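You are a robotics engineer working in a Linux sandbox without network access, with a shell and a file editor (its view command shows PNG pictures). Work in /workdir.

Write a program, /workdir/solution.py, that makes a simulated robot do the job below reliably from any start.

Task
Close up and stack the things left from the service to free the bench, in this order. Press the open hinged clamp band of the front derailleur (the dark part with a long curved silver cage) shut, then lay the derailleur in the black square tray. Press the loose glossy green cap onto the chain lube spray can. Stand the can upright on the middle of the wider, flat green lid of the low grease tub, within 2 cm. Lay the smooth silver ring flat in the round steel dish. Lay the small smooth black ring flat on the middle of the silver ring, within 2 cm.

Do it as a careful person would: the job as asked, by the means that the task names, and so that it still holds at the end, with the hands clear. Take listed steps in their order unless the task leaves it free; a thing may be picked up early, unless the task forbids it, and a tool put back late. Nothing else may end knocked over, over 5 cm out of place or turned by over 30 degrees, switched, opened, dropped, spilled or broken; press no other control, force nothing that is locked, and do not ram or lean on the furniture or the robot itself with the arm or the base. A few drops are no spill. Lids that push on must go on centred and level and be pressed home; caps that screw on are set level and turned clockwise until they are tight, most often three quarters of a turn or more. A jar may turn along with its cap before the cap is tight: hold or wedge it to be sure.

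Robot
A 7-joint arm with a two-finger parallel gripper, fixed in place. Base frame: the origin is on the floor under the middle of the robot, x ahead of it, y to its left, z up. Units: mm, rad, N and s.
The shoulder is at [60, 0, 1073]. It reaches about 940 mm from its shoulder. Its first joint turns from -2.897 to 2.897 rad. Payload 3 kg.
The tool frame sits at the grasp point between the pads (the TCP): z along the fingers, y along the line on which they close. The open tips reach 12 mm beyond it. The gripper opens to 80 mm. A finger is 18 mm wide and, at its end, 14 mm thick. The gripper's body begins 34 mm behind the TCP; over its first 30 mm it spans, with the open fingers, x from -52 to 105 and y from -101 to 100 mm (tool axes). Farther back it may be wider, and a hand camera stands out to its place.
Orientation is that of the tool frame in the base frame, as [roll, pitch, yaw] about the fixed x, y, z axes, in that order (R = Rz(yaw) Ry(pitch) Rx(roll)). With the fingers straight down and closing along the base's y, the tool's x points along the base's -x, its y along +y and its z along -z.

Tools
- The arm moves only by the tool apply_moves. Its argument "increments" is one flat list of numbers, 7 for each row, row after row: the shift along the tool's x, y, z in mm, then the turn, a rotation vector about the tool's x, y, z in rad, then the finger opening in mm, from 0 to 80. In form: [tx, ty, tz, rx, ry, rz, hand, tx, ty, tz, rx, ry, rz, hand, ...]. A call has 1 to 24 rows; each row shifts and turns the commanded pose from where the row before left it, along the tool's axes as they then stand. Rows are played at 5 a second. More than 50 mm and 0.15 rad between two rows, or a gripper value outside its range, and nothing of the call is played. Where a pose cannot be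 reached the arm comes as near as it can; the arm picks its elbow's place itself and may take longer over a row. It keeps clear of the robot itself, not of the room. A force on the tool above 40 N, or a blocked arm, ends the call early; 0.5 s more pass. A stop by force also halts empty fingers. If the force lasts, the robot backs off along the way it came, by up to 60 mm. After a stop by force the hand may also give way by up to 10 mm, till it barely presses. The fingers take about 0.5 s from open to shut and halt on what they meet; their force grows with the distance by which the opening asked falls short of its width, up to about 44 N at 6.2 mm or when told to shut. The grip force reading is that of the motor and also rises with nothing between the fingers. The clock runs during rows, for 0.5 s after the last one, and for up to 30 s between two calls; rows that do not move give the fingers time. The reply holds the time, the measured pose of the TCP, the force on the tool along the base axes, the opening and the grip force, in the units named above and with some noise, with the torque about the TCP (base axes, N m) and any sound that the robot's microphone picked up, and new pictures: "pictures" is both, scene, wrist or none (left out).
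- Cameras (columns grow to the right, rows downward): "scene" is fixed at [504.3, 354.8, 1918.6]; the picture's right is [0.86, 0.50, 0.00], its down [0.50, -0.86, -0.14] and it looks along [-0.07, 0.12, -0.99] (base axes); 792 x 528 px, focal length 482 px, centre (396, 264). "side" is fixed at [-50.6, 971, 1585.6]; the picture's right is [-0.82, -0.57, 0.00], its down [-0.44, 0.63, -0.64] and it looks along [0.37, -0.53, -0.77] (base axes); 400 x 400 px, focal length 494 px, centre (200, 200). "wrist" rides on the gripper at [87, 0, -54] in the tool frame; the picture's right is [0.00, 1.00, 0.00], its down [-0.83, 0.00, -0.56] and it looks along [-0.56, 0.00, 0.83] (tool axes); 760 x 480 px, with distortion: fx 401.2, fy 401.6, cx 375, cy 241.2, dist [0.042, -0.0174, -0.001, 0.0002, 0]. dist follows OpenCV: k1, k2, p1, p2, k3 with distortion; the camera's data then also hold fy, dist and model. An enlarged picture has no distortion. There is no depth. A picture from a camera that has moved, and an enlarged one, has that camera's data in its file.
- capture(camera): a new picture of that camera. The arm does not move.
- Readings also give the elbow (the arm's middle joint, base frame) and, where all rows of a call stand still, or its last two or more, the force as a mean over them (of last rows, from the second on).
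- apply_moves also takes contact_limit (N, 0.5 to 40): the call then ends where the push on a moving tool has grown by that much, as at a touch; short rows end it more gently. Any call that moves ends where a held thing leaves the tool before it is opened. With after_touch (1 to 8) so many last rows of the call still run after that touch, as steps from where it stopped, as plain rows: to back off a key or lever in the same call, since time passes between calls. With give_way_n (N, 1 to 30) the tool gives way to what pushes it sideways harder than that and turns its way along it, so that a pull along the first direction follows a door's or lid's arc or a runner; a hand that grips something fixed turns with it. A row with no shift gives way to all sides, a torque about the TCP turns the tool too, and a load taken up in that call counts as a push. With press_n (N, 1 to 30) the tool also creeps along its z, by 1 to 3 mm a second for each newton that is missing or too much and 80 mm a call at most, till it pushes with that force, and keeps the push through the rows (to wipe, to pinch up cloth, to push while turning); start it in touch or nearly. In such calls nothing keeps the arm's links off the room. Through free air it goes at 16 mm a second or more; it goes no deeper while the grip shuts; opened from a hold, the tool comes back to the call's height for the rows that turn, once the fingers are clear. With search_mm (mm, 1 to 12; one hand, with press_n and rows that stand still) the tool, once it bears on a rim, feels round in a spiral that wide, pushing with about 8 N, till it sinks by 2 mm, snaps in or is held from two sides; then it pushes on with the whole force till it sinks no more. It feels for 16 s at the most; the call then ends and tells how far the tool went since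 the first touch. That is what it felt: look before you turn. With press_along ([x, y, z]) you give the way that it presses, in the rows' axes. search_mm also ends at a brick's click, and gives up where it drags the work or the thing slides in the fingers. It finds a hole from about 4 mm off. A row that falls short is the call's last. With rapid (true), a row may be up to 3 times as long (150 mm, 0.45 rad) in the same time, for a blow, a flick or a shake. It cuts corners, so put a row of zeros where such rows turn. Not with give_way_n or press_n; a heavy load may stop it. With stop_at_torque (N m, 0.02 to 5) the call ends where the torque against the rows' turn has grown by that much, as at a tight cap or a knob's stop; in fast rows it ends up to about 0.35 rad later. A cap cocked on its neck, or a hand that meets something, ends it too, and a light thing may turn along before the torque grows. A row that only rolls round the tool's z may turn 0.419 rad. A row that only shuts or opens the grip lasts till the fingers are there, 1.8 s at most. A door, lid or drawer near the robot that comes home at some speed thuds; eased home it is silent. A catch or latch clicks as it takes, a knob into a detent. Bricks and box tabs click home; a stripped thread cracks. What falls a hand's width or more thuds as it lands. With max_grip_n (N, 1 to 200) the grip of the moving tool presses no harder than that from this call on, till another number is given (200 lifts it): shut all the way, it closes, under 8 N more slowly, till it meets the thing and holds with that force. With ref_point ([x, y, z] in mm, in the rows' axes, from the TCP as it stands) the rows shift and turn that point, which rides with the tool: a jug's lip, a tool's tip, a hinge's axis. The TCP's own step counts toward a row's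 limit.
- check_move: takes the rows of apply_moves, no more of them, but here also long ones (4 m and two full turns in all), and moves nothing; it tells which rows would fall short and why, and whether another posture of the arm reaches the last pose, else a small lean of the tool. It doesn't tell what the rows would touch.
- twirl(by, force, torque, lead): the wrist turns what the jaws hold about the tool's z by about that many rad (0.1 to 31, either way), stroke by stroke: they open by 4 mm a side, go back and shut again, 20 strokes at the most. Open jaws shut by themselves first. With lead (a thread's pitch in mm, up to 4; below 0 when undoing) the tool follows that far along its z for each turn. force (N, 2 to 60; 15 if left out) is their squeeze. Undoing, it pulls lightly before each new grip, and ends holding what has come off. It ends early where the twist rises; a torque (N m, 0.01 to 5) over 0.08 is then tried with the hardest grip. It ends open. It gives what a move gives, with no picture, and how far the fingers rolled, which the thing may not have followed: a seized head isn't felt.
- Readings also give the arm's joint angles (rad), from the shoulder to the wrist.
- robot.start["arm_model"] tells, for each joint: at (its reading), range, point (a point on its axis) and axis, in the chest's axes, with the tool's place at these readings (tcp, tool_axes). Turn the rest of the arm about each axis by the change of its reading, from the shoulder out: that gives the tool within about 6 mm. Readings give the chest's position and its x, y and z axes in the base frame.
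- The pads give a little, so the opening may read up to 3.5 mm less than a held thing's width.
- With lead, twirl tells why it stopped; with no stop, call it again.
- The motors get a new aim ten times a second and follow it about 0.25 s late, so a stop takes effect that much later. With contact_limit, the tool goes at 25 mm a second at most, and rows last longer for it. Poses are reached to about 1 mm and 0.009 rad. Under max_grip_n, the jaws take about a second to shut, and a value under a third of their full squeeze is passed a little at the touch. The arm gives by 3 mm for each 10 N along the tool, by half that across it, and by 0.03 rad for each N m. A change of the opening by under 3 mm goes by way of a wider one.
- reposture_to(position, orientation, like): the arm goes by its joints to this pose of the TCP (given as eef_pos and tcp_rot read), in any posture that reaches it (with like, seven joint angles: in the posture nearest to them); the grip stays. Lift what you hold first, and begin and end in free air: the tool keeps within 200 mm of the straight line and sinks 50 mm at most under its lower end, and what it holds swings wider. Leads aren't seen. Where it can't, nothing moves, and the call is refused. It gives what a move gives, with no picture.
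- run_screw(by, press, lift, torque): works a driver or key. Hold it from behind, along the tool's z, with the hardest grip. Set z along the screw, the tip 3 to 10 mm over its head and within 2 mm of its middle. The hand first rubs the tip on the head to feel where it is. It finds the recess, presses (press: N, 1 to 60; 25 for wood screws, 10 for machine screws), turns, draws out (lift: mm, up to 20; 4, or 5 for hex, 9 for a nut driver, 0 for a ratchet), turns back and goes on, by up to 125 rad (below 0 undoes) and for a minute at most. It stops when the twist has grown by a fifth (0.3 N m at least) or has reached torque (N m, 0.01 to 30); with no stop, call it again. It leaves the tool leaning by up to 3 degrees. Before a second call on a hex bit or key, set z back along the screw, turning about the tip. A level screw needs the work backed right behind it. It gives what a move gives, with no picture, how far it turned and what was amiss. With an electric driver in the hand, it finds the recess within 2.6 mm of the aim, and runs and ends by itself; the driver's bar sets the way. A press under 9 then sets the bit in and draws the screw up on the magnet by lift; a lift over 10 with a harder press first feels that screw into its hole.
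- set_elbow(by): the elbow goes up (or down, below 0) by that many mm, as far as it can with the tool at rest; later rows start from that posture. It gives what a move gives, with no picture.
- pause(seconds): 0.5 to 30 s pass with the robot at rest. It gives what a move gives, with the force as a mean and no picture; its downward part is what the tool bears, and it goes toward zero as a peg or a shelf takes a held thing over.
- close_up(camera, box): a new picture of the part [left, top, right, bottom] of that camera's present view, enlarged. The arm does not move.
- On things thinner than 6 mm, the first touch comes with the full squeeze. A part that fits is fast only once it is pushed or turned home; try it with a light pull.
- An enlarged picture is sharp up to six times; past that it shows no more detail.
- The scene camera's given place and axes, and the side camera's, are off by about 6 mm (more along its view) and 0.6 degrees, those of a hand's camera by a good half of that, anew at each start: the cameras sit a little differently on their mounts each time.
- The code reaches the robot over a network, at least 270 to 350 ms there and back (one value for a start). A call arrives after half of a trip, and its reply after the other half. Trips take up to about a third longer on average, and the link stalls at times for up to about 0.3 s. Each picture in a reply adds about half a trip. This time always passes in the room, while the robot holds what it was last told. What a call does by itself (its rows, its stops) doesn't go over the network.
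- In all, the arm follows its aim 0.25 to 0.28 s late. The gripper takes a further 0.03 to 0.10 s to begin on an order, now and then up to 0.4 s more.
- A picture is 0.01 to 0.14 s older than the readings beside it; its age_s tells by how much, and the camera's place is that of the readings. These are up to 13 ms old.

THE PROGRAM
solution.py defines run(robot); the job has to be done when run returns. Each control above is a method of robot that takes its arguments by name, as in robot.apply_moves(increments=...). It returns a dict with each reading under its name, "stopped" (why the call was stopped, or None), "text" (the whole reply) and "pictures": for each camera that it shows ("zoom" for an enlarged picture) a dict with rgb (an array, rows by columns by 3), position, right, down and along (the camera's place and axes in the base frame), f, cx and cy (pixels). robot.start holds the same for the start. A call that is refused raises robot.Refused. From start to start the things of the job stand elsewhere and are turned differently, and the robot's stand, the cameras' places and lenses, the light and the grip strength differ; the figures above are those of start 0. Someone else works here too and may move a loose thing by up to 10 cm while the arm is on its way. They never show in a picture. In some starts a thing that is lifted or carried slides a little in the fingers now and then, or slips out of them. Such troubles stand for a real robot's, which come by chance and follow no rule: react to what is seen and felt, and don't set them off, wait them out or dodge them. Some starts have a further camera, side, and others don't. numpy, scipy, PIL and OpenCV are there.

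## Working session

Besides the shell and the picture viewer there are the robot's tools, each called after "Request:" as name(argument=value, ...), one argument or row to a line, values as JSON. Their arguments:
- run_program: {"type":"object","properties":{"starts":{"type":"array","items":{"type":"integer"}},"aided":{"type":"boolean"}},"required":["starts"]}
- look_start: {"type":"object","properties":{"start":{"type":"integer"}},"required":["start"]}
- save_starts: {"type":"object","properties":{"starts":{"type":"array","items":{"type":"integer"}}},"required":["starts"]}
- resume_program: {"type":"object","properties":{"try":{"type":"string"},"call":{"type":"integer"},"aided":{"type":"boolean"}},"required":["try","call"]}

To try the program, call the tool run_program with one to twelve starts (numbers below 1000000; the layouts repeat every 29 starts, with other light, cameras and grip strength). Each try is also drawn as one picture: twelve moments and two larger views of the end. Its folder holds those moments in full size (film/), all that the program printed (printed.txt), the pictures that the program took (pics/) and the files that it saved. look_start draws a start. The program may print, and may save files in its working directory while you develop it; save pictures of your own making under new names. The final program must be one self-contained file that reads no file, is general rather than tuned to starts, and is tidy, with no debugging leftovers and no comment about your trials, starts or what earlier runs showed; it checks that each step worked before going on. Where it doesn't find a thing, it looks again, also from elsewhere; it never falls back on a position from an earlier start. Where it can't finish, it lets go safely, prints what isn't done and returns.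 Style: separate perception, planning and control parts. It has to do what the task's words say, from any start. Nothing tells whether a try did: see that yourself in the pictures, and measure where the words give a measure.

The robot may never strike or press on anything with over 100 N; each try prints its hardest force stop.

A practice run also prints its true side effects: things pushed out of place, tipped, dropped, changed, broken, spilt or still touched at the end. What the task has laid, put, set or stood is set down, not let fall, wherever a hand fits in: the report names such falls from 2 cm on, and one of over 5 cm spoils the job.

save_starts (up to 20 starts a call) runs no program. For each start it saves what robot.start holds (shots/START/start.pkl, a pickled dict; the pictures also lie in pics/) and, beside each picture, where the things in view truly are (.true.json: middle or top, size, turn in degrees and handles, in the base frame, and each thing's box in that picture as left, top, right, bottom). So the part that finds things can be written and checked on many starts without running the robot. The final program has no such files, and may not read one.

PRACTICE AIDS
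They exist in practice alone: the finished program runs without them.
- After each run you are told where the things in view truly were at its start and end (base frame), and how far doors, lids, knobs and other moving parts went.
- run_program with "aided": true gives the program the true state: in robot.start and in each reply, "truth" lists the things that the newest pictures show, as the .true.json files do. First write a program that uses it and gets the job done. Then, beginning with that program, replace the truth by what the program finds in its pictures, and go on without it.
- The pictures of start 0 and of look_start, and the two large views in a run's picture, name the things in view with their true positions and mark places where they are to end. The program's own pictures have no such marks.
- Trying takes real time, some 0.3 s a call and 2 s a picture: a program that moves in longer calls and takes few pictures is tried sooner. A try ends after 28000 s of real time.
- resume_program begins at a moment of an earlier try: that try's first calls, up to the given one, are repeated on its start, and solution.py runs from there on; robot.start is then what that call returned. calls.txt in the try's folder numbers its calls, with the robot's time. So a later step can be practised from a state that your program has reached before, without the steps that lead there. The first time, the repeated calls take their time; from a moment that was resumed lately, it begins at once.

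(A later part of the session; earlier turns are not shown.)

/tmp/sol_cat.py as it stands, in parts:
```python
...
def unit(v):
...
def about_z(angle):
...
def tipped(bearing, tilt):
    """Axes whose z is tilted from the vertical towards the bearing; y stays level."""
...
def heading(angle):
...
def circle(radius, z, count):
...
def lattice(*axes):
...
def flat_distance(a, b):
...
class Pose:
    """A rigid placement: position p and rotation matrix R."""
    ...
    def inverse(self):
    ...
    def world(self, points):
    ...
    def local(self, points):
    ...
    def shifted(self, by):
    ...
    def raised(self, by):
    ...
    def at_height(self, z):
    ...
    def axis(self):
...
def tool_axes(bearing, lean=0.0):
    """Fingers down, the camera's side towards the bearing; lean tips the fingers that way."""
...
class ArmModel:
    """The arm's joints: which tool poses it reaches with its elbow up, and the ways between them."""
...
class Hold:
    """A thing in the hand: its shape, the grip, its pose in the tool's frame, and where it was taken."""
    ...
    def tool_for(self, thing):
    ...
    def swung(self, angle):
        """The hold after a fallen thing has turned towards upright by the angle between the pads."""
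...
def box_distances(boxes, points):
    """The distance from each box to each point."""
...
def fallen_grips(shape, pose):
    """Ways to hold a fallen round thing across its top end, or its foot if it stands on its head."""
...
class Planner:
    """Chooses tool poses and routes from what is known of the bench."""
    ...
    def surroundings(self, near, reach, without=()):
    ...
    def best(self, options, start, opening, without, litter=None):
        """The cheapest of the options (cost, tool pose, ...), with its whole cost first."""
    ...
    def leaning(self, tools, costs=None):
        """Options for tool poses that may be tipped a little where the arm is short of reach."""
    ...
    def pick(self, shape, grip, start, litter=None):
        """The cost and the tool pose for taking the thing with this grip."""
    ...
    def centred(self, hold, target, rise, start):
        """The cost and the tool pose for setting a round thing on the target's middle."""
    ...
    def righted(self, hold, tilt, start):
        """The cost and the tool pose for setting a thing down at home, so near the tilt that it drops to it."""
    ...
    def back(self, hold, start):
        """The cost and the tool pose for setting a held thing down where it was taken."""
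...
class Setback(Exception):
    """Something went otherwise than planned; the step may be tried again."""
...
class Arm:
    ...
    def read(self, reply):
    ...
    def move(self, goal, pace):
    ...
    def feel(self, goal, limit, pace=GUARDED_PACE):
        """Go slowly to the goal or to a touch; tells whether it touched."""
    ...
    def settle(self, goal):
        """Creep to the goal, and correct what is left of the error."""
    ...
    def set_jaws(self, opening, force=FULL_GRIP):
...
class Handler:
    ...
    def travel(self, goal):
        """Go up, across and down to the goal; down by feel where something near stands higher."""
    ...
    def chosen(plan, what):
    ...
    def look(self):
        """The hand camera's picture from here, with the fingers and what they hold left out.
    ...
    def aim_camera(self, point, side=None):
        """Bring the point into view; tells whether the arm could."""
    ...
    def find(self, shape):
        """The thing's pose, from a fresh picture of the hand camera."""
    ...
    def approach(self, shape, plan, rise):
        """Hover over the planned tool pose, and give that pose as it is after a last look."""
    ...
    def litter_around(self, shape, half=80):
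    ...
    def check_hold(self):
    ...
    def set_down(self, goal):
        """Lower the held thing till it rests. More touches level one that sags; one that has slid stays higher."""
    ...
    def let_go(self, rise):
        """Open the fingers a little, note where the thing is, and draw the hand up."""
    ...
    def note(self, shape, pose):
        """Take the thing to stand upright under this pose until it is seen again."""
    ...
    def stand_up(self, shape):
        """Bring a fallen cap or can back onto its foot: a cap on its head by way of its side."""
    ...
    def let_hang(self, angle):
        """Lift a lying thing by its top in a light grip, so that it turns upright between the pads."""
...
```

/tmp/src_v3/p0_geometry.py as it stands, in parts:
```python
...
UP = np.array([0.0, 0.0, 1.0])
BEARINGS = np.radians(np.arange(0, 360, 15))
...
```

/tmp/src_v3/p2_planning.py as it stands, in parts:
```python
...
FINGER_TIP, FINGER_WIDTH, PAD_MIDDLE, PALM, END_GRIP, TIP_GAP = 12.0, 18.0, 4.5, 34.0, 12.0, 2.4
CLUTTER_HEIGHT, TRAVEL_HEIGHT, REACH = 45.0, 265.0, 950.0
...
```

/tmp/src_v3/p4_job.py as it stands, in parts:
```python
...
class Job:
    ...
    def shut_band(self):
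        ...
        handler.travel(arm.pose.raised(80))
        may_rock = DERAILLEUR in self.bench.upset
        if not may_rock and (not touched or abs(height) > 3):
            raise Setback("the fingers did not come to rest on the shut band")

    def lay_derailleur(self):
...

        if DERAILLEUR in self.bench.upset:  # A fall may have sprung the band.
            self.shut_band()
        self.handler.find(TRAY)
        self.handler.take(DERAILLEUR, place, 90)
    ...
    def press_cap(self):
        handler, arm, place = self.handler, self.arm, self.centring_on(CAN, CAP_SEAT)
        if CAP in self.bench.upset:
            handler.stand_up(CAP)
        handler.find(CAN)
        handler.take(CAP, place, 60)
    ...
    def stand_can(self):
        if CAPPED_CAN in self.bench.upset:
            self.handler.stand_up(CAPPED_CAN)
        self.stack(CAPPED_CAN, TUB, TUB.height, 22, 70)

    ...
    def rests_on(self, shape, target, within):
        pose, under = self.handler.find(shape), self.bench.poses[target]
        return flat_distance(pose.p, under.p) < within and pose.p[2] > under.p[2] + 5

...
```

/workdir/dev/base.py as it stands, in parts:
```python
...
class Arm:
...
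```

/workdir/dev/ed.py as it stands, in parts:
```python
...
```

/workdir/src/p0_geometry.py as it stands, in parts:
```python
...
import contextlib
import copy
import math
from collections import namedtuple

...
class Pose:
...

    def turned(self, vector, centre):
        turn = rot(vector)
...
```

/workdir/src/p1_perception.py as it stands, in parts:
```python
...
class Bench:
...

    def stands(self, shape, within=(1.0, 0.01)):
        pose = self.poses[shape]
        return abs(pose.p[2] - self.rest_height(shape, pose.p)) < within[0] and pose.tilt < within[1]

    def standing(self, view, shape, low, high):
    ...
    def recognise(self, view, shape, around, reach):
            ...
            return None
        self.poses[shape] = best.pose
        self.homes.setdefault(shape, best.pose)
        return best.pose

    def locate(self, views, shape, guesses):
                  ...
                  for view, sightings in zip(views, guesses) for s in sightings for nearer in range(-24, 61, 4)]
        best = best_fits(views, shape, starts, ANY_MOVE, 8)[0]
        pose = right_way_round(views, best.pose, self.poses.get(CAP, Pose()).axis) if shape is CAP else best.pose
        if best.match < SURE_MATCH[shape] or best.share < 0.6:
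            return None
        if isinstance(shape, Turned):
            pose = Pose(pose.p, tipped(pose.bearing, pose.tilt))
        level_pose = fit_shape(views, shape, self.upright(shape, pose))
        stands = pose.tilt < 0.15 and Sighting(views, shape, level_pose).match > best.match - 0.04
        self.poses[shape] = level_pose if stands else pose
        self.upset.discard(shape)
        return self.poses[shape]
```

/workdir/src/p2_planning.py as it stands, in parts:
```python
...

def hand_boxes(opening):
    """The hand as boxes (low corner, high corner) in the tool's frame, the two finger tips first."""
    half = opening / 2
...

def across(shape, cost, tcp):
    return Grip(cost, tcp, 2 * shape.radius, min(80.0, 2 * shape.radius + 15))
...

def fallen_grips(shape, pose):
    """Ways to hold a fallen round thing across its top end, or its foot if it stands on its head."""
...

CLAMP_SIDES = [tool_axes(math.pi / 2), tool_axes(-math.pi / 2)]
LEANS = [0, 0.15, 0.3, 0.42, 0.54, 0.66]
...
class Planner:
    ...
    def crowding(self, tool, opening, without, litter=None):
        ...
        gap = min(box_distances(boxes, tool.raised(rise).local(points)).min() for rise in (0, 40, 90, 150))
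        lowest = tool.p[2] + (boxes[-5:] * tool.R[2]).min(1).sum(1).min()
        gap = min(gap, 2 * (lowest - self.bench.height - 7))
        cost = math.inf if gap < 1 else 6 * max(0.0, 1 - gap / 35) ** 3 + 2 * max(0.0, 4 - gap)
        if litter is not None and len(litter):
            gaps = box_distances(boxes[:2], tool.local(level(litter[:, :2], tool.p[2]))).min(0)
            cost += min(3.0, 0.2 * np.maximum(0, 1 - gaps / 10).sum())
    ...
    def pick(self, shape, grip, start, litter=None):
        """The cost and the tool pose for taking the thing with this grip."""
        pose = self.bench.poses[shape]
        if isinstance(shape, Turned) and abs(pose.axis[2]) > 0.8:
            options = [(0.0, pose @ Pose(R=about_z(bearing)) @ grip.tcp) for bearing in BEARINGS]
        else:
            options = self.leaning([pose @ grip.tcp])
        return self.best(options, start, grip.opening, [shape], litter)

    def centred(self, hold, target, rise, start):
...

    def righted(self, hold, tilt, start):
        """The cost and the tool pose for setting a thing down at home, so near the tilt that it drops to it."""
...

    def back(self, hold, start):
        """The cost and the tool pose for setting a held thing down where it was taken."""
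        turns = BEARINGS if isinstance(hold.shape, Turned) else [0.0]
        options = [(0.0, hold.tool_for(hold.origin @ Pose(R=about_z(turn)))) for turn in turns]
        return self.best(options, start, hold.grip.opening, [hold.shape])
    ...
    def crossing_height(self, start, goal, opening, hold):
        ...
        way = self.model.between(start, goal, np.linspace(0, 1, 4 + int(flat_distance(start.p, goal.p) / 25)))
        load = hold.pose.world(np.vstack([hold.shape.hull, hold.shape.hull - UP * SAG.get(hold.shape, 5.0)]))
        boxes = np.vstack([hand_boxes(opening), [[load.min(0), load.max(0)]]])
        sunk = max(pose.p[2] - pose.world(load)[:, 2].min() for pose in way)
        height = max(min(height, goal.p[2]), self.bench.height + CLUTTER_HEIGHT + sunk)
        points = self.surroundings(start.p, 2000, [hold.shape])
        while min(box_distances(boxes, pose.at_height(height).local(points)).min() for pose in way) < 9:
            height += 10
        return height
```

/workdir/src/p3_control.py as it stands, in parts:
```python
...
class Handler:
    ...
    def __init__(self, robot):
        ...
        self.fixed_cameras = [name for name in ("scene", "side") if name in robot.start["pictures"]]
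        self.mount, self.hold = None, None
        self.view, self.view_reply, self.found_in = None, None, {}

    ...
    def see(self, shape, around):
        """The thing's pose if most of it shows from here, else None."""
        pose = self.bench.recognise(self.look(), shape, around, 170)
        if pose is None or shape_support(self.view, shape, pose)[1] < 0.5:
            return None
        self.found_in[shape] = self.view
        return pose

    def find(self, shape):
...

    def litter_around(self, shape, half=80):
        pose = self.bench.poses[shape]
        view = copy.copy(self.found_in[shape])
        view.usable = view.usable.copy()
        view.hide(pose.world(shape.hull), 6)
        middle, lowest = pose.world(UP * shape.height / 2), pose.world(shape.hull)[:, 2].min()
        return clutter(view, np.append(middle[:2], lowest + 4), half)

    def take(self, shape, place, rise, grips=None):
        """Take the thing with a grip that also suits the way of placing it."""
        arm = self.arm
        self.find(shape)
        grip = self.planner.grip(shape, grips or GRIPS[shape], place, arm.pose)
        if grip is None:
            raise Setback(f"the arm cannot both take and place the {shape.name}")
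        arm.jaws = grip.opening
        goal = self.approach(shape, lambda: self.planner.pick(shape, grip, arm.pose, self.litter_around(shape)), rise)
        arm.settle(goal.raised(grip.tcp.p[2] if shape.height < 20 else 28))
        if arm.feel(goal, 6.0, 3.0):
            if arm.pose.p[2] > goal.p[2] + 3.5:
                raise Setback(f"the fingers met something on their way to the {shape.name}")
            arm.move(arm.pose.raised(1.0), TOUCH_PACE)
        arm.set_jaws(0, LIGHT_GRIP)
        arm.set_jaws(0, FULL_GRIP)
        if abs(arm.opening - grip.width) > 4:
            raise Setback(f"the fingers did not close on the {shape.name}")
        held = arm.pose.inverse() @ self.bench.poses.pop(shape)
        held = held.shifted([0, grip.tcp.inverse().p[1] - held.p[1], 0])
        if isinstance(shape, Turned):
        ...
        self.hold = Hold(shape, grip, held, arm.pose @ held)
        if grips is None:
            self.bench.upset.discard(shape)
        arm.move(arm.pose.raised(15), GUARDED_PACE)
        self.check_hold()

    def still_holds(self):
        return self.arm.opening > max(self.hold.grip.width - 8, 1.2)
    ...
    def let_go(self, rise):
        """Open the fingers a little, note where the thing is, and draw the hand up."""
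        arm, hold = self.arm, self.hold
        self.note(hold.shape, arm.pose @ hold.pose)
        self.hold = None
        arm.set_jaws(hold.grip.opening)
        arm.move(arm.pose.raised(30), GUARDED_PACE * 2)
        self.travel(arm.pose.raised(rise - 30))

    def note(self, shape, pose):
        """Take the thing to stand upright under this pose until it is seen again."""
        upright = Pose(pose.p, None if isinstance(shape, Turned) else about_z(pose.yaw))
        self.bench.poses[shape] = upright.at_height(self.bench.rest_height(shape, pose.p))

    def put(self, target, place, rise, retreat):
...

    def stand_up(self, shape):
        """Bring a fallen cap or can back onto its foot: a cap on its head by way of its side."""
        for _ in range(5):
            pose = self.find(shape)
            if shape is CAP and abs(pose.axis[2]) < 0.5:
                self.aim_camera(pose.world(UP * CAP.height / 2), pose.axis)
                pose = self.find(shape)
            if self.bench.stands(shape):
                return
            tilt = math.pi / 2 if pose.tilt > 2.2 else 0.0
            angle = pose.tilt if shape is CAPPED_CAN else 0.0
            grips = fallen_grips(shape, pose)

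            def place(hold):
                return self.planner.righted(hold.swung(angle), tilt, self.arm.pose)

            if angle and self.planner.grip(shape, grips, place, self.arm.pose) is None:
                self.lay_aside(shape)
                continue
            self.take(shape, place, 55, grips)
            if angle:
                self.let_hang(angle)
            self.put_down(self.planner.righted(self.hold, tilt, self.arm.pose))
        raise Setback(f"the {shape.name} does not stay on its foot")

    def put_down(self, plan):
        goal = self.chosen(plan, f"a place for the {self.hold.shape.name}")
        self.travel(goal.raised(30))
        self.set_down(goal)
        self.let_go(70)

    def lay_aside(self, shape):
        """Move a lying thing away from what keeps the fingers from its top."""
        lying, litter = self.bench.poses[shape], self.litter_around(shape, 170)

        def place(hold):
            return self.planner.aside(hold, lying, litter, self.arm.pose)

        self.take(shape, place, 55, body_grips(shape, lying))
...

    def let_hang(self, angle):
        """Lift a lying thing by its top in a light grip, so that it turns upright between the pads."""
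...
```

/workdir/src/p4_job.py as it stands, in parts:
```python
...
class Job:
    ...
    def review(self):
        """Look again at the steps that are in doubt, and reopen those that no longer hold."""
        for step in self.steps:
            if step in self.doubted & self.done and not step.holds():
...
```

```bash
cd /workdir && cp -r src /tmp/src_mid && cat > /tmp/e1.py <<'EOF'
import sys; sys.path.insert(0,'dev')
from ed import *

# ---------------- geometry
sub(G,'''    def turned(self, vector, centre):''','''    def spun(self, angle):
        return Pose(self.p, self.R @ about_z(angle))

    def turned(self, vector, centre):''')

# ---------------- perception
sub(V,'''    def stands(self, shape, within=(1.0, 0.01)):
        pose = self.poses[shape]
        return abs(pose.p[2] - self.rest_height(shape, pose.p)) < within[0] and pose.tilt < within[1]
''','''    def stands(self, shape):
        pose = self.poses[shape]
        return abs(pose.p[2] - self.rest_height(shape, pose.p)) < 1 and pose.tilt < 0.01

    def heights(self, shape, pose=None):
        """The heights of the thing's lowest and highest points."""
        z = (pose or self.poses[shape]).world(shape.hull)[:, 2]
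        return z.min(), z.max()
''')
sub(V,'''        best = best_fits(views, shape, starts, ANY_MOVE, 8)[0]
        pose = right_way_round(views, best.pose, self.poses.get(CAP, Pose()).axis) if shape is CAP else best.pose
        if best.match < SURE_MATCH[shape] or best.share < 0.6:
            return None
        if isinstance(shape, Turned):
            pose = Pose(pose.p, tipped(pose.bearing, pose.tilt))
        level_pose = fit_shape(views, shape, self.upright(shape, pose))
        stands = pose.tilt < 0.15 and Sighting(views, shape, level_pose).match > best.match - 0.04
        self.poses[shape] = level_pose if stands else pose
        self.upset.discard(shape)
        return self.poses[shape]''','''        best = best_fits(views, shape, starts, ANY_MOVE, 8)[0]
        pose, aloft = best.pose, self.heights(shape, best.pose)[0] - self.height
        if best.match < SURE_MATCH[shape] or best.share < 0.6 or not -5 < aloft < 60:
            return None
        if shape is CAP:
            pose = right_way_round(views, pose, self.poses.get(CAP, Pose()).axis)
        if isinstance(shape, Turned):
            pose = Pose(pose.p, tipped(pose.bearing, pose.tilt))
        standing = fit_shape(views, shape, self.upright(shape, pose))
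        if pose.tilt < 0.15 and Sighting(views, shape, standing).match > best.match - 0.04:
            pose = standing
        self.poses[shape] = pose
        self.upset.discard(shape)
        return pose''')

# ---------------- planning
sub(P,'''def across(shape, cost, tcp):''','''def lowest_corner(tool, boxes):
    return tool.p[2] + (boxes * tool.R[2]).min(1).sum(1).min()


def across(shape, cost, tcp):''')
a=open(P).read()
i=a.index('def fallen_grips'); j=a.index('CLAMP_SIDES = ')
a=a[:i]+'''def fallen_grips(shape, pose, heights, depths=(PAD_MIDDLE,)):
    """Ways to hold a fallen round thing across its wall at these heights, the first preferred.

    The fingers point more or less down and reach past its axis by more or less; the palm stays clear of it.
    """
    grips = []
    for rank, height, depth, lean, side in [(k, height, *rest) for k, height in enumerate(heights)
                                            for rest in lattice(depths, np.arange(-4, 5) * 0.22, [1, -1])]:
        R = tool_axes(math.acos(side), side * (pose.tilt + lean))
        tcp = Pose(UP * height - depth * R[:, 2], R)
        if box_distances(hand_boxes(0)[BODY], tcp.local(shape.skin)).min() > 2.5:
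            grips.append(across(shape, 0.7 * rank + 0.2 * (depth - PAD_MIDDLE) + abs(lean), tcp))
    return grips


'''+a[j:]
open(P,'w').write(a)
sub(P,'''def hand_boxes(opening):
    """The hand as boxes (low corner, high corner) in the tool's frame, the two finger tips first."""''','''TIPS, FINGERS, BODY = slice(2), slice(8), slice(8, None)


def hand_boxes(opening):
    """The hand as boxes (low corner, high corner) in the tool's frame, from the finger tips to the wrist."""''')
sub(P,'''        lowest = tool.p[2] + (boxes[-5:] * tool.R[2]).min(1).sum(1).min()
        gap = min(gap, 2 * (lowest - self.bench.height - 7))
        cost = math.inf if gap < 1 else 6 * max(0.0, 1 - gap / 35) ** 3 + 2 * max(0.0, 4 - gap)
        if litter is not None and len(litter):
            gaps = box_distances(boxes[:2], tool.local(level(litter[:, :2], tool.p[2]))).min(0)''','''        gap = min(gap, 2 * (lowest_corner(tool, boxes[BODY]) - self.bench.height - 7))
        if gap < 1 or lowest_corner(tool, boxes[FINGERS]) < self.bench.height + 2:
            return math.inf
        cost = 6 * max(0.0, 1 - gap / 35) ** 3 + 2 * max(0.0, 4 - gap)
        if litter is not None and len(litter):
            gaps = box_distances(boxes[TIPS], tool.local(level(litter[:, :2], tool.p[2]))).min(0)''')
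sub(P,'''        """The cost and the tool pose for taking the thing with this grip."""
        pose = self.bench.poses[shape]
        if isinstance(shape, Turned) and abs(pose.axis[2]) > 0.8:
            options = [(0.0, pose @ Pose(R=about_z(bearing)) @ grip.tcp) for bearing in BEARINGS]
        else:
            options = self.leaning([pose @ grip.tcp])
        return self.best(options, start, grip.opening, [shape], litter)
''','''        """The cost and the tool pose for taking the thing with this grip, best with the pads level."""
        pose, fingers = self.bench.poses[shape], hand_boxes(grip.opening)[FINGERS]
        if isinstance(shape, Turned):
            floor = self.bench.heights(shape)[0] + 2
            options = [(8 * abs(tool.R[2, 1]), tool) for tool in (pose.spun(turn) @ grip.tcp for turn in BEARINGS)
                       if tool.axis[2] < -0.6 and lowest_corner(tool, fingers) > floor]
        else:
            options = self.leaning([pose @ grip.tcp])
        return self.best(options, start, grip.opening, [shape], litter)
''')
a=open(P).read()
i=a.index('    def righted('); j=a.index('    def back(')
a=a[:i]+'''    def righted(self, hold, start):
        """The cost and the tool pose for setting a thing down at home, so nearly upright that it drops onto its foot.

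        A cap that cannot be turned so far at once is laid on its side.
        """
        shape, options = hold.shape, []
        middle = self.bench.homes[shape].world(UP * shape.height / 2)
        tilts = [0.0] if shape is CAPPED_CAN else [0.0, 0.2, 0.35, 0.5] + [math.pi / 2] * (shape is CAP)
        for tilt, bearing in lattice(tilts, BEARINGS):
            thing = Pose(middle, tipped(bearing, tilt)) @ Pose(-UP * shape.height / 2)
            tool = hold.tool_for(thing.raised(self.bench.height - self.bench.heights(shape, thing)[0]))
            if tool.axis[2] < -0.6:
                options.append((min(15 * tilt ** 2, 12.0), tool))
        return self.best(options, start, hold.grip.opening, [shape])

    def aside(self, hold, lying, litter, start):
        """The cost and the tool pose for laying a thing down near where it lay, with its top freer and in reach."""
        shape, options = hold.shape, []
        others = cKDTree(np.vstack([self.surroundings(lying.p, 300, [shape]), litter])[:, :2])
        lengthwise = np.outer([-150, -110, -75], heading(lying.bearing))
        for shift in np.vstack([circle(25, 0, 12), circle(50, 0, 12), lengthwise]):
            thing = lying.shifted(shift)
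            spine = thing.world(np.outer(np.linspace(15, shape.height - END_GRIP, 9), UP))
            gaps = others.query(spine[:, :2])[0]
            cost = np.maximum(shape.radius + 8 - gaps, 0).sum() + np.maximum(shape.radius + 35 - gaps[-1], 0)
            cost += max(0.0, flat_distance(spine[-1], self.model.shoulder) - 750)
            options.append((0.3 * cost + 0.02 * np.linalg.norm(shift), hold.tool_for(thing)))
        return self.best(options, start, hold.grip.opening, [shape])

'''+a[j:]
open(P,'w').write(a)
sub(P,'''hold.tool_for(hold.origin @ Pose(R=about_z(turn)))) for turn in turns]''','''hold.tool_for(Pose(hold.origin.p, about_z(turn) @ hold.origin.R))) for turn in turns]''')
sub(P,'''        turns = BEARINGS if isinstance(hold.shape, Turned) else [0.0]''','''        turns = BEARINGS if isinstance(hold.shape, Turned) and hold.origin.tilt < 0.1 else [0.0]''')
sub(P,'''        load = hold.pose.world(np.vstack([hold.shape.hull, hold.shape.hull - UP * SAG.get(hold.shape, 5.0)]))
        boxes = np.vstack([hand_boxes(opening), [[load.min(0), load.max(0)]]])
        sunk = max(pose.p[2] - pose.world(load)[:, 2].min() for pose in way)
        height = max(min(height, goal.p[2]), self.bench.height + CLUTTER_HEIGHT + sunk)
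        points = self.surroundings(start.p, 2000, [hold.shape])
        while min(box_distances(boxes, pose.at_height(height).local(points)).min() for pose in way) < 9:
            height += 10
        return height''','''        hull, sag = hold.shape.hull, SAG.get(hold.shape, 5.0)
        parts = [(Pose(), hand_boxes(opening)), (hold.pose, np.array([[hull.min(0) - UP * sag, hull.max(0)]]))]
        sunk = max(pose.p[2] - self.bench.heights(hold.shape, pose @ hold.pose)[0] for pose in way) + sag
        height = max(min(height, goal.p[2]), self.bench.height + CLUTTER_HEIGHT + sunk)
        points = self.surroundings(start.p, 2000, [hold.shape])
        while any(box_distances(boxes, (pose.at_height(height) @ frame).local(points)).min() < 9
                  for pose in way for frame, boxes in parts):
            height += 10
        return height''')

# ---------------- control
sub(C,'''        self.mount, self.hold = None, None
''','''        self.mount, self.hold, self.dropped = None, None, set()
''')
sub(C,'''        pose = self.bench.recognise(self.look(), shape, around, 170)
        if pose is None or shape_support(self.view, shape, pose)[1] < 0.5:
            return None
        self.found_in[shape] = self.view
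        return pose
''','''        pose = None if shape in self.bench.upset else self.bench.recognise(self.look(), shape, around, 170)
        if shape in self.bench.upset:
            pose = self.see_from_two_sides(shape, around)
        elif pose is not None and shape_support(self.view, shape, pose)[1] < 0.5:
            return None
        self.found_in[shape] = self.view
        return pose

    def see_from_two_sides(self, shape, around):
        """The pose of a thing that may lie in any way: each good lead is also looked at along its length."""
        first = self.look()
        leads = [s for s in self.bench.leads(first, shape, around, 170) if s.match > SURE_MATCH[shape] - 0.1]
        while leads:
            middle, along = leads[0].middle, heading(leads[0].pose.bearing)
            near = [s for s in leads if flat_distance(s.middle, middle) < shape.radius]
            leads = [s for s in leads if s not in near]
            if self.aim_camera(middle, along if along @ (middle - first.pose.p) > 0 else -along):
                guesses = [near[:4], self.bench.leads(self.look(), shape, middle, 50)[:3]]
                pose = self.bench.locate([first, self.view], shape, guesses)
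                if pose is not None:
                    return pose
        return None
''')
a=open(C).read()
i=a.index('    def litter_around('); j=a.index('        if arm.feel(goal, 6.0, 3.0):')
a=a[:i]+'''    def litter_around(self, shape, half=80):
        pose = self.bench.poses[shape]
        view = copy.copy(self.found_in[shape])
        view.usable = view.usable.copy()
        view.hide(pose.world(shape.hull), 6)
        return clutter(view, np.append(pose.world(UP * shape.height / 2)[:2], self.bench.heights(shape)[0] + 4), half)

    def take(self, shape, place, rise):
        """Take the thing with a grip that also suits the way of placing it; a fallen one is stood up first."""
        for _ in range(6):
            fallen = self.find(shape).tilt > 0.7 and isinstance(shape, Turned)
            if not fallen and self.grasp(shape, GRIPS[shape], place, rise):
                return
            if self.bench.stands(shape) or not isinstance(shape, Turned) or not self.stand_up(shape):
                break
        raise Setback(f"the arm cannot both take and place the {shape.name}")

    def grasp(self, shape, grips, place, rise=55):
        """Take the thing with the best of the grips and lift it a little; tells whether any of them served."""
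        arm = self.arm
        grip = self.planner.grip(shape, grips, place, arm.pose)
        if grip is None:
            return False
        arm.jaws = grip.opening
        goal = self.approach(shape, lambda: self.planner.pick(shape, grip, arm.pose, self.litter_around(shape)), rise)
        between_pads = unit(UP - goal.R[:, 1] * goal.R[2, 1])
        arm.settle(goal.shifted(between_pads * min(self.bench.heights(shape)[1] + 17 - goal.p[2], 40)))
'''+a[j:]
open(C,'w').write(a)
sub(C,'''        if grips is None:
            self.bench.upset.discard(shape)
        arm.move(arm.pose.raised(15), GUARDED_PACE)
        self.check_hold()
''','''        arm.move(arm.pose.raised(15), GUARDED_PACE)
        self.check_hold()
        return True
''')
sub(C,'''        """Open the fingers a little, note where the thing is, and draw the hand up."""
        arm, hold = self.arm, self.hold
        self.note(hold.shape, arm.pose @ hold.pose)
        self.hold = None
        arm.set_jaws(hold.grip.opening)
''','''        """Open the fingers a little and draw the hand up."""
        arm, opening = self.arm, self.hold.grip.opening
        self.note_release()
        arm.set_jaws(opening)
''')
sub(C,'''    def note(self, shape, pose):
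        """Take the thing to stand upright under this pose until it is seen again."""
        upright = Pose(pose.p, None if isinstance(shape, Turned) else about_z(pose.yaw))
        self.bench.poses[shape] = upright.at_height(self.bench.rest_height(shape, pose.p))
''','''    def note_release(self):
        """Until it is seen again, the thing is taken to be under the hand: standing, unless it was held askew."""
        shape, pose = self.hold.shape, self.arm.pose @ self.hold.pose
        self.bench.poses[shape] = pose if pose.tilt > 0.7 else self.bench.upright(shape, pose)
        if pose.tilt > 0.19:
            self.bench.upset.add(shape)
        self.hold = None
''')
a=open(C).read()
i=a.index('    def stand_up('); j=a.index('    def let_hang(')
a=a[:i]+'''    def stand_up(self, shape):
        """Bring a fallen round thing onto its foot at home, or a step nearer to that; tells whether the arm could."""
        if shape is CAPPED_CAN:
            return self.stand_up_can() or self.lay_can_aside()

        def place(hold):
            return self.planner.righted(hold, self.arm.pose)

        heights = [shape.height - END_GRIP, END_GRIP, shape.height / 2] if shape is CAP else [shape.height / 2]
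        grips = fallen_grips(shape, self.bench.poses[shape], heights, (PAD_MIDDLE, 8.5))
        return self.grasp(shape, grips, place) and self.put_down(place(self.hold))

    def stand_up_can(self):
        lying = self.bench.poses[CAPPED_CAN]
        grips = fallen_grips(CAPPED_CAN, lying, [CAPPED_CAN.height - END_GRIP])
        if not self.grasp(CAPPED_CAN, grips, lambda hold: self.planner.righted(hold.swung(lying.tilt), self.arm.pose)):
            return False
        self.let_hang(lying.tilt)
        return self.put_down(self.planner.righted(self.hold, self.arm.pose))

    def lay_can_aside(self):
        """Move the lying can away from what keeps the fingers from its top."""
        lying, litter = self.bench.poses[CAPPED_CAN], self.litter_around(CAPPED_CAN, 230)

        def place(hold):
            return self.planner.aside(hold, lying, litter, self.arm.pose)

        grips = fallen_grips(CAPPED_CAN, lying, [80, 105, 55, 30, END_GRIP])
        return self.grasp(CAPPED_CAN, grips, place) and self.put_down(place(self.hold))

    def put_down(self, plan):
        goal = self.chosen(plan, f"a place for the {self.hold.shape.name}")
        self.travel(goal.raised(30))
        self.set_down(goal)
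        self.let_go(70)
        return True

'''+a[j:]
open(C,'w').write(a)
sub(C,'''            self.note(hold.shape, arm.pose @ hold.pose)
            self.hold = None
        else:''','''            self.dropped.add(hold.shape)
            self.note_release()
        else:''')

# ---------------- job
sub(J,'''        may_rock = DERAILLEUR in self.bench.upset
''','''        may_rock = DERAILLEUR in handler.dropped
''')
sub(J,'''        if DERAILLEUR in self.bench.upset:  # A fall may have sprung the band.
            self.shut_band()
''','''        if DERAILLEUR in self.handler.dropped and self.handler.find(DERAILLEUR).tilt < 0.15:
            self.shut_band()  # A fall may have sprung it.
''')
sub(J,'''        if CAP in self.bench.upset:
            handler.stand_up(CAP)
''','')
sub(J,'''        if CAPPED_CAN in self.bench.upset:
            self.handler.stand_up(CAPPED_CAN)
''','')
sub(J,'''        return flat_distance(pose.p, under.p) < within and pose.p[2] > under.p[2] + 5''','''        return flat_distance(pose.p, under.p) < within and pose.p[2] > under.p[2] + 5 and pose.tilt < 0.08''')
EOF
python /tmp/e1.py && grep -n "def cap_is_on" -A8 src/p4_job.py; cat dev/fl.py; cat dev/t51.py; cat dev/sum.py
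```

```text
123:    def cap_is_on(self):
124-        pose = self.handler.find(CAPPED_CAN)
125-        if green_share(self.handler.view, pose, disc(24, 160)) < 0.3:
126-            self.bench.poses[CAN] = self.bench.poses.pop(CAPPED_CAN)
127-            self.bench.upset.add(CAP)
128-        return CAPPED_CAN in self.bench.poses
129-
130-    def rests_on(self, shape, target, within):
131-        pose, under = self.handler.find(shape), self.bench.poses[target]
import sys; sys.path.insert(0,'/workdir/dev')
from lib import *
import os
def fcal(run):
    f=f'/workdir/runs/{run}/cal.json'
    if not os.path.exists(f):
        fs=[x[:-4] for x in sorted(glob.glob(f'/workdir/runs/{run}/pics/*wrist.png')) if '/000' not in x][:5]
        vs=[View(pic(x)) for x in fs]
        for v in vs: v.usable[365:]=0
        c=vs[-1].on_plane([[415,200]],760.)[0]
        r=calibrate(vs,c); json.dump([list(r[0].p),list(rotvec(r[0].R)),r[1]],open(f,'w'))
    p,r,z=json.load(open(f)); return Pose(p,rot(r)),z
def fview(run,n):
    v=View(pic(f'/workdir/runs/{run}/pics/{n:03d}_wrist'),None,fcal(run)[0]); return v
def desc(v,shape,p):
    return '%s tilt %.0f bearing %.0f match %.2f share %.2f'%(p.world(UP*shape.height/2).round(1),math.degrees(p.tilt),math.degrees(p.bearing),*shape_support(v,shape,p))
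from fl import *
ims=[]
def pair(run,shape,a,b,around,known):
    vs=[fview(run,n) for n in (a,b)]
    for v in vs: v.usable[350:]=0
    B=Bench(); B.height=fcal(run)[1]; B.upset={shape}; B.poses={k:Pose([*p,B.height+z]) for k,(p,z) in known.items()}
    t=time.time(); g=[B.leads(v,shape,np.array([*around,760.]),170)[:4] for v in vs]; t1=time.time()
    for v,gs in zip(vs,g):
        for s in gs[:3]: print('      ',desc(v,shape,s.pose),round(s.score,2))
    p=B.locate(vs,shape,g) if any(g) else None
    print(run,shape.name,a,b,'%.1f+%.1fs'%(t1-t,time.time()-t1),p and [desc(v,shape,p) for v in vs])
    if p: ims.append(np.vstack([draw(v,[(shape,p)],1.8,240) for v in vs]))
K={DISH:([406,307],0),TUB:([343,499],0),CAN:([182,687],0)}
for a,b in ((149,218),(152,260),(245,221),(249,218)): pair('049_start128',CAP,a,b,[300,420],K)
K={DISH:([351,612],0),SILVER_RING:([349,613],13.2)}
for a,b in ((241,245),(241,249),(245,258)): pair('049_start125',BLACK_RING,a,b,[350,600],K)
pair('049_start126',CAPPED_CAN,173,177,[140,850],{TUB:([201,781],0)})
cv2.imwrite('/workdir/view/m1.png',np.hstack(ims))
import sys,re,glob,os
for pat in sys.argv[1:]:
  for d in sorted(glob.glob('/workdir/runs/%s*'%pat)):
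    print('==',d.split('/')[-1]); last=''; prev=None; cnt=0; nre=0
    for l in open(d+'/log.txt'):
        l=l.rstrip(); m=re.search(r'#\d+',l)
        if m: last=m.group()
        show=any(k in l for k in ('PRINT','NOT','STOP','TRUTH-','calibrate','reach'))
        if 'heard' in l and 'snap' not in l: show=True
        if ' seen ' in l and 'NOT' not in l:
            mt=float(re.search(r'match (\S+)',l).group(1)); e=re.search(r'err \[(\S+) (\S+)\]',l)
            show|= mt<0.7 or bool(e and abs(complex(float(e.group(1)),float(e.group(2))))>3.5)
        if ' held ' in l and 'shift' in l:
            v=[float(x) for x in re.search(r'shift \[(.*?)\]',l).group(1).split()]; t=float(re.search(r'turn (\S+)',l).group(1))
            show|= max(map(abs,v))>3 or t>0.05 or float(l.split()[-1])<0.5
        if ' plan ' in l and False: show=True
        if 'All steps are done' in l: show=False
        if 'calibrate' in l and abs(float(l.split("'")[-2])-759.6)<1.0: show=False
        if 'band truth' in l: pass
        if 'gear tray' in l and 'TRUTH' in l and '763.0]' in l: show=False
        if 'band truth' in l and last and int(last[1:])>42 and float(l.split()[-1])>2: show=True
        if '   band ' in l and 'truth' not in l and not l.endswith((' 0',' 5')): show=True
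        m=re.search(r'HELD true-tool \[(.*?)\] true-belief \[(.*?)\] tilt (\d+)/(\d+)',l)
        if m:
            cur=[float(x) for x in m.group(1).split()]+[float(m.group(3))-float(m.group(4))]
            if prev and max(abs(a-b) for a,b in zip(cur,prev))>2.5 and 'touch' not in l: show=True
            prev=cur
        elif re.match(r' *\d+ #\d+ apply',l): prev=None
        if 'set_e' in l or 'repos' in l: nre+=1
        if show and cnt<int(os.environ.get('N',25)): cnt+=1; print(last.ljust(5),re.sub(r' +',' ',re.sub(r'q \[.*?\]','',l))[:230])
```

```bash
cd /workdir && cat > /tmp/e2.py <<'EOF'
import sys; sys.path.insert(0,'dev')
from ed import *
sub(G,'import copy\n','import copy\nimport itertools\n')
sub(P,'''    for rank, height, depth, lean, side in [(k, height, *rest) for k, height in enumerate(heights)
                                            for rest in lattice(depths, np.arange(-4, 5) * 0.22, [1, -1])]:
        R = tool_axes(math.acos(side), side * (pose.tilt + lean))
        tcp = Pose(UP * height - depth * R[:, 2], R)
        if box_distances(hand_boxes(0)[BODY], tcp.local(shape.skin)).min() > 2.5:
            grips.append(across(shape, 0.7 * rank + 0.2 * (depth - PAD_MIDDLE) + abs(lean), tcp))
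    return grips''','''    for height, depth, lean in itertools.product(heights, depths, np.arange(-4, 5) * 0.22):
        for R in tool_axes(0, pose.tilt + lean), tool_axes(math.pi, -pose.tilt - lean):
            tcp = Pose(UP * height - depth * R[:, 2], R)
            if box_distances(hand_boxes(0)[BODY], tcp.local(shape.skin)).min() > 2.5:
                grips.append(across(shape, 0.7 * heights.index(height) + 0.2 * (depth - PAD_MIDDLE) + abs(lean), tcp))
    return grips''')
sub(P,'for tilt, bearing in lattice(tilts, BEARINGS):','for tilt, bearing in itertools.product(tilts, BEARINGS):')
a=open(C).read()
i=a.index('    def stand_up('); j=a.index('    def let_hang(')
a=a[:i]+'''    def stand_up(self, shape):
        """Bring a fallen round thing onto its foot at home, or a step nearer to that; tells whether the arm could."""
        pose, litter, top = self.bench.poses[shape], self.litter_around(shape, 230), shape.height - END_GRIP

        def at_home(hold):
            return self.planner.righted(hold, self.arm.pose)

        def aside(hold):
            return self.planner.aside(hold, pose, litter, self.arm.pose)

        if shape is CAPPED_CAN:
            return (self.relocate(shape, fallen_grips(shape, pose, [top]), at_home, pose.tilt)
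                    or self.relocate(shape, fallen_grips(shape, pose, [80, 105, 55, 30, END_GRIP]), aside))
        heights = [top, END_GRIP, shape.height / 2] if shape is CAP else [shape.height / 2]
        return self.relocate(shape, fallen_grips(shape, pose, heights, (PAD_MIDDLE, 8.5)), at_home)

    def relocate(self, shape, grips, place, hang=0.0):
        """Take the thing, let it swing by the angle hang and set it down; tells whether any of the grips served."""
        if not self.grasp(shape, grips, lambda hold: place(hold.swung(hang))):
            return False
        if hang:
            self.let_hang(hang)
        goal = self.chosen(place(self.hold), f"a place for the {shape.name}")
        self.travel(goal.raised(30))
        self.set_down(goal)
        self.let_go(70)
        return True

'''+a[j:]
open(C,'w').write(a)
sub(V,'not -5 < aloft < 60','not -5 < aloft < CAN.height')
sub(V,'''        self.poses[shape] = best.pose
        self.homes.setdefault(shape, best.pose)
        return best.pose
''','''        return self.note(shape, best.pose)
''')
sub(V,'''        if pose.tilt < 0.15 and Sighting(views, shape, standing).match > best.match - 0.04:
            pose = standing
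        self.poses[shape] = pose
        self.upset.discard(shape)
        return pose''','''        stands = pose.tilt < 0.15 and Sighting(views, shape, standing).match > best.match - 0.04
        return self.note(shape, standing if stands else pose)

    def note(self, shape, pose):
        self.poses[shape] = pose
        self.homes.setdefault(shape, pose)
        self.upset.discard(shape)
        return pose''')
sub(J,'''        """Look again at the steps that are in doubt, and reopen those that no longer hold."""
''','''        """Find what was upset, look again at the steps that are in doubt, and reopen those that no longer hold."""
        for shape in list(self.bench.upset):
            self.handler.find(shape)
''')
EOF
python /tmp/e2.py; cat dev/lib.py | head -60; ls runs/049_start128 runs/049_start128/pics | head -30; ls shots | head -50
```

```text
import glob,json,pickle,sys,time
_src=''.join(open(f).read() for f in sorted(glob.glob('/workdir/src/p*.py')))
open('/tmp/sol_cat.py','w').write(_src)
exec(compile(_src,'/tmp/sol_cat.py','exec'))
from mont import mont
def pic(path):
    d=json.load(open(path+'.json')); d['rgb']=np.ascontiguousarray(cv2.imread(path+'.png')[:,:,::-1]); return d
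def pkl(run,n):
    return list(pickle.load(open(f'/workdir/runs/{run}/{n}.pkl','rb'))['pictures'].values())[0]
def draw(view,items,crop=None,size=None):
    im=np.ascontiguousarray(view.rgb[:,:,::-1]).copy(); k=1
    allp=[]
    for shape,pose in items:
        P,_=shape.edges(pose.local(view.pose.p)); allp.append(view.project(pose.world(P)))
    o=np.zeros(2)
    if crop and allp:
        a=np.vstack(allp); c=(a.min(0)+a.max(0))/2; h=max((a.max(0)-a.min(0)).max()*crop/2,20); o=c-h; k=size/(2*h)
        im=cv2.warpAffine(im,np.array([[k,0,-o[0]*k],[0,k,-o[1]*k]]),(size,size),flags=cv2.INTER_CUBIC)
    for uv in allp:
        for u,v in (uv-o)*k:
            if abs(u)<1e4 and abs(v)<1e4: cv2.circle(im,(int(round(u*16)),int(round(v*16))),12,(0,0,255),-1,cv2.LINE_AA,4)
    return im
runs/049_start128:
cal.json
calls.txt
film
film.png
pics
printed.txt
solution.py

runs/049_start128/pics:
000_scene.json
000_scene.png
000_side.json
000_side.png
000_wrist.json
000_wrist.png
007_wrist.json
007_wrist.png
011_wrist.json
011_wrist.png
016_wrist.json
016_wrist.png
020_wrist.json
020_wrist.png
024_wrist.json
024_wrist.png
028_wrist.json
028_wrist.png
032_wrist.json
032_wrist.png
0
1
10
11
12
13
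14
15
16
17
18
19
2
20
21
22
23
24
25
26
27
28
29
3
30
31
32
33
34
35
36
37
38
39
4
5
6
7
8
9
```

```bash
cd /workdir/dev && cat > t52.py <<'EOF'
from fl import *
def scene(run,k,shape,a,b,around,known,home):
    vs=[fview(run,n) for n in (a,b)]
    for v in vs: v.usable[350:]=0
    B=Bench(); B.height=fcal(run)[1]; B.upset={shape}; B.poses={s:Pose([*p,B.height+z]) for s,(p,z) in known.items()}
    B.homes[shape]=Pose([*home,B.height])
    g=[B.leads(v,shape,np.array([*around,760.]),170)[:4] for v in vs]
    p=B.locate(vs,shape,g); print(run,desc(vs[0],shape,p))
    st=pickle.load(open(f'/workdir/shots/{k}/start.pkl','rb')); M=ArmModel(st); return B,Planner(M,B),Pose([300,400,1025],tool_axes(0)),p,vs
def rep(Pl,shape,grips,place,start):
    t=time.time(); g=Pl.grip(shape,grips,place,start)
    if g is None: print('  none of',len(grips),'%.1fs'%(time.time()-t)); return
    c,tool=Pl.pick(shape,g,start)[:2]; c2,t2=place(Hold(shape,g))[:2]
    print('  grip',g.tcp.p.round(1),'rel %.2f'%Pose(R=g.tcp.R@np.diag([1,-1,-1])).tilt,'cost %.1f pick %.1f place %.1f'%(g.cost,c,c2),'tool',tool.p.round(),tool.axis.round(2),'pad %.2f'%tool.R[2,1],'-> tool',t2.p.round(),t2.axis.round(2),'thing tilt %.2f'%(t2@g.tcp.inverse()).tilt,len(grips),'%.1fs'%(time.time()-t))
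B,Pl,start,p,vs=scene('049_start128',12,CAP,149,218,[300,420],{DISH:([406,307],0),TUB:([343,499],0),CAN:([182,687],0)},[420,520])
rep(Pl,CAP,fallen_grips(CAP,p,[34,12,23],(4.5,8.5)),lambda h:Pl.righted(h,start),start)
B.poses[CAP]=Pose([420,520,792],tipped(1.0,math.pi/2))@Pose(-UP*23)
rep(Pl,CAP,fallen_grips(CAP,B.poses[CAP],[34,12,23],(4.5,8.5)),lambda h:Pl.righted(h,start),start)
B.poses[CAP]=Pose([420,520,783],tipped(1.0,math.pi))@Pose(-UP*23)
rep(Pl,CAP,fallen_grips(CAP,B.poses[CAP],[34,12,23],(4.5,8.5)),lambda h:Pl.righted(h,start),start)
B,Pl,start,p,vs=scene('049_start125',9,BLACK_RING,241,245,[350,600],{DISH:([351,612],0),SILVER_RING:([349,613],13.2)},[450,450])
rep(Pl,BLACK_RING,GRIPS[BLACK_RING],lambda h:Pl.centred(h,SILVER_RING,11.8,start),start)
rep(Pl,BLACK_RING,fallen_grips(BLACK_RING,p,[4.9],(4.5,8.5)),lambda h:Pl.righted(h,start),start)
B.poses[BLACK_RING]=Pose([450,500,777],tipped(1.0,math.pi/2))@Pose(-UP*4.9)
rep(Pl,BLACK_RING,fallen_grips(BLACK_RING,B.poses[BLACK_RING],[4.9],(4.5,8.5)),lambda h:Pl.righted(h,start),start)
B,Pl,start,p,vs=scene('049_start126',10,CAPPED_CAN,173,177,[140,850],{TUB:([201,781],0)},[300,600])
for _ in range(3):
    p=B.poses[CAPPED_CAN]; print(p.p.round(),p.world(UP*176).round())
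    rep(Pl,CAPPED_CAN,fallen_grips(CAPPED_CAN,p,[164]),lambda h:Pl.righted(h.swung(p.tilt),start),start)
    pl=lambda h:Pl.aside(h,p,np.zeros((0,3)),start); gs=fallen_grips(CAPPED_CAN,p,[80,105,55,30,12])
    rep(Pl,CAPPED_CAN,gs,pl,start)
    g=Pl.grip(CAPPED_CAN,gs,pl,start)
    if g is None: break
    B.poses[CAPPED_CAN]=pl(Hold(CAPPED_CAN,g))[1]@g.tcp.inverse()
EOF
python t52.py
```

```text
049_start128 [333.2 390.5 796.5] tilt 136 bearing -49 match 0.96 share 1.00
  grip [-3.1  0.   8.8] rel 2.37 cost 0.7 pick 0.8 place 12.5 tool [328. 396. 809.] [ 0. -0. -1.] pad 0.00 -> tool [434. 520. 795.] [-0.71  0.   -0.7 ] thing tilt 1.57 74 14.6s
  grip [-4.1  0.  35.9] rel 1.13 cost 0.4 pick 2.2 place 2.5 tool [427. 531. 796.] [-0.23 -0.36 -0.9 ] pad 0.00 -> tool [419. 520. 806.] [-0.68 -0.18 -0.71] thing tilt 0.35 68 8.2s
  none of 68 18.2s
049_start125 [351.1 588.3 787.5] tilt 31 bearing -92 match 0.90 share 1.00
  grip [ 0.   0.  15.6] rel 0.15 cost 0.6 pick 3.7 place 1.0 tool [351. 583. 797.] [ 0.01  0.38 -0.93] pad 0.00 -> tool [349. 613. 800.] [ 0.15  0.   -0.99] thing tilt 0.00 4 1.3s
  grip [-4.4  0.  12.2] rel 0.54 cost 0.8 pick 3.7 place 0.7 tool [351. 588. 796.] [ 0. -0. -1.] pad 0.00 -> tool [448. 451. 775.] [ 0.29 -0.17 -0.94] thing tilt 0.20 36 6.6s
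  grip [-7.7  0.   8.5] rel 1.13 cost 1.2 pick 12.8 place 4.2 tool [452. 503. 785.] [-0.23 -0.36 -0.9 ] pad 0.00 -> tool [447. 454. 778.] [ 0.29 -0.51 -0.81] thing tilt 0.50 36 3.6s
049_start126 [ 36.2 904.5 795.8] tilt 91 bearing 154 match 0.92 share 1.00
[115. 866. 797.] [-43. 943. 794.]
  none of 10 0.6s
  none of 18 1.0s
```

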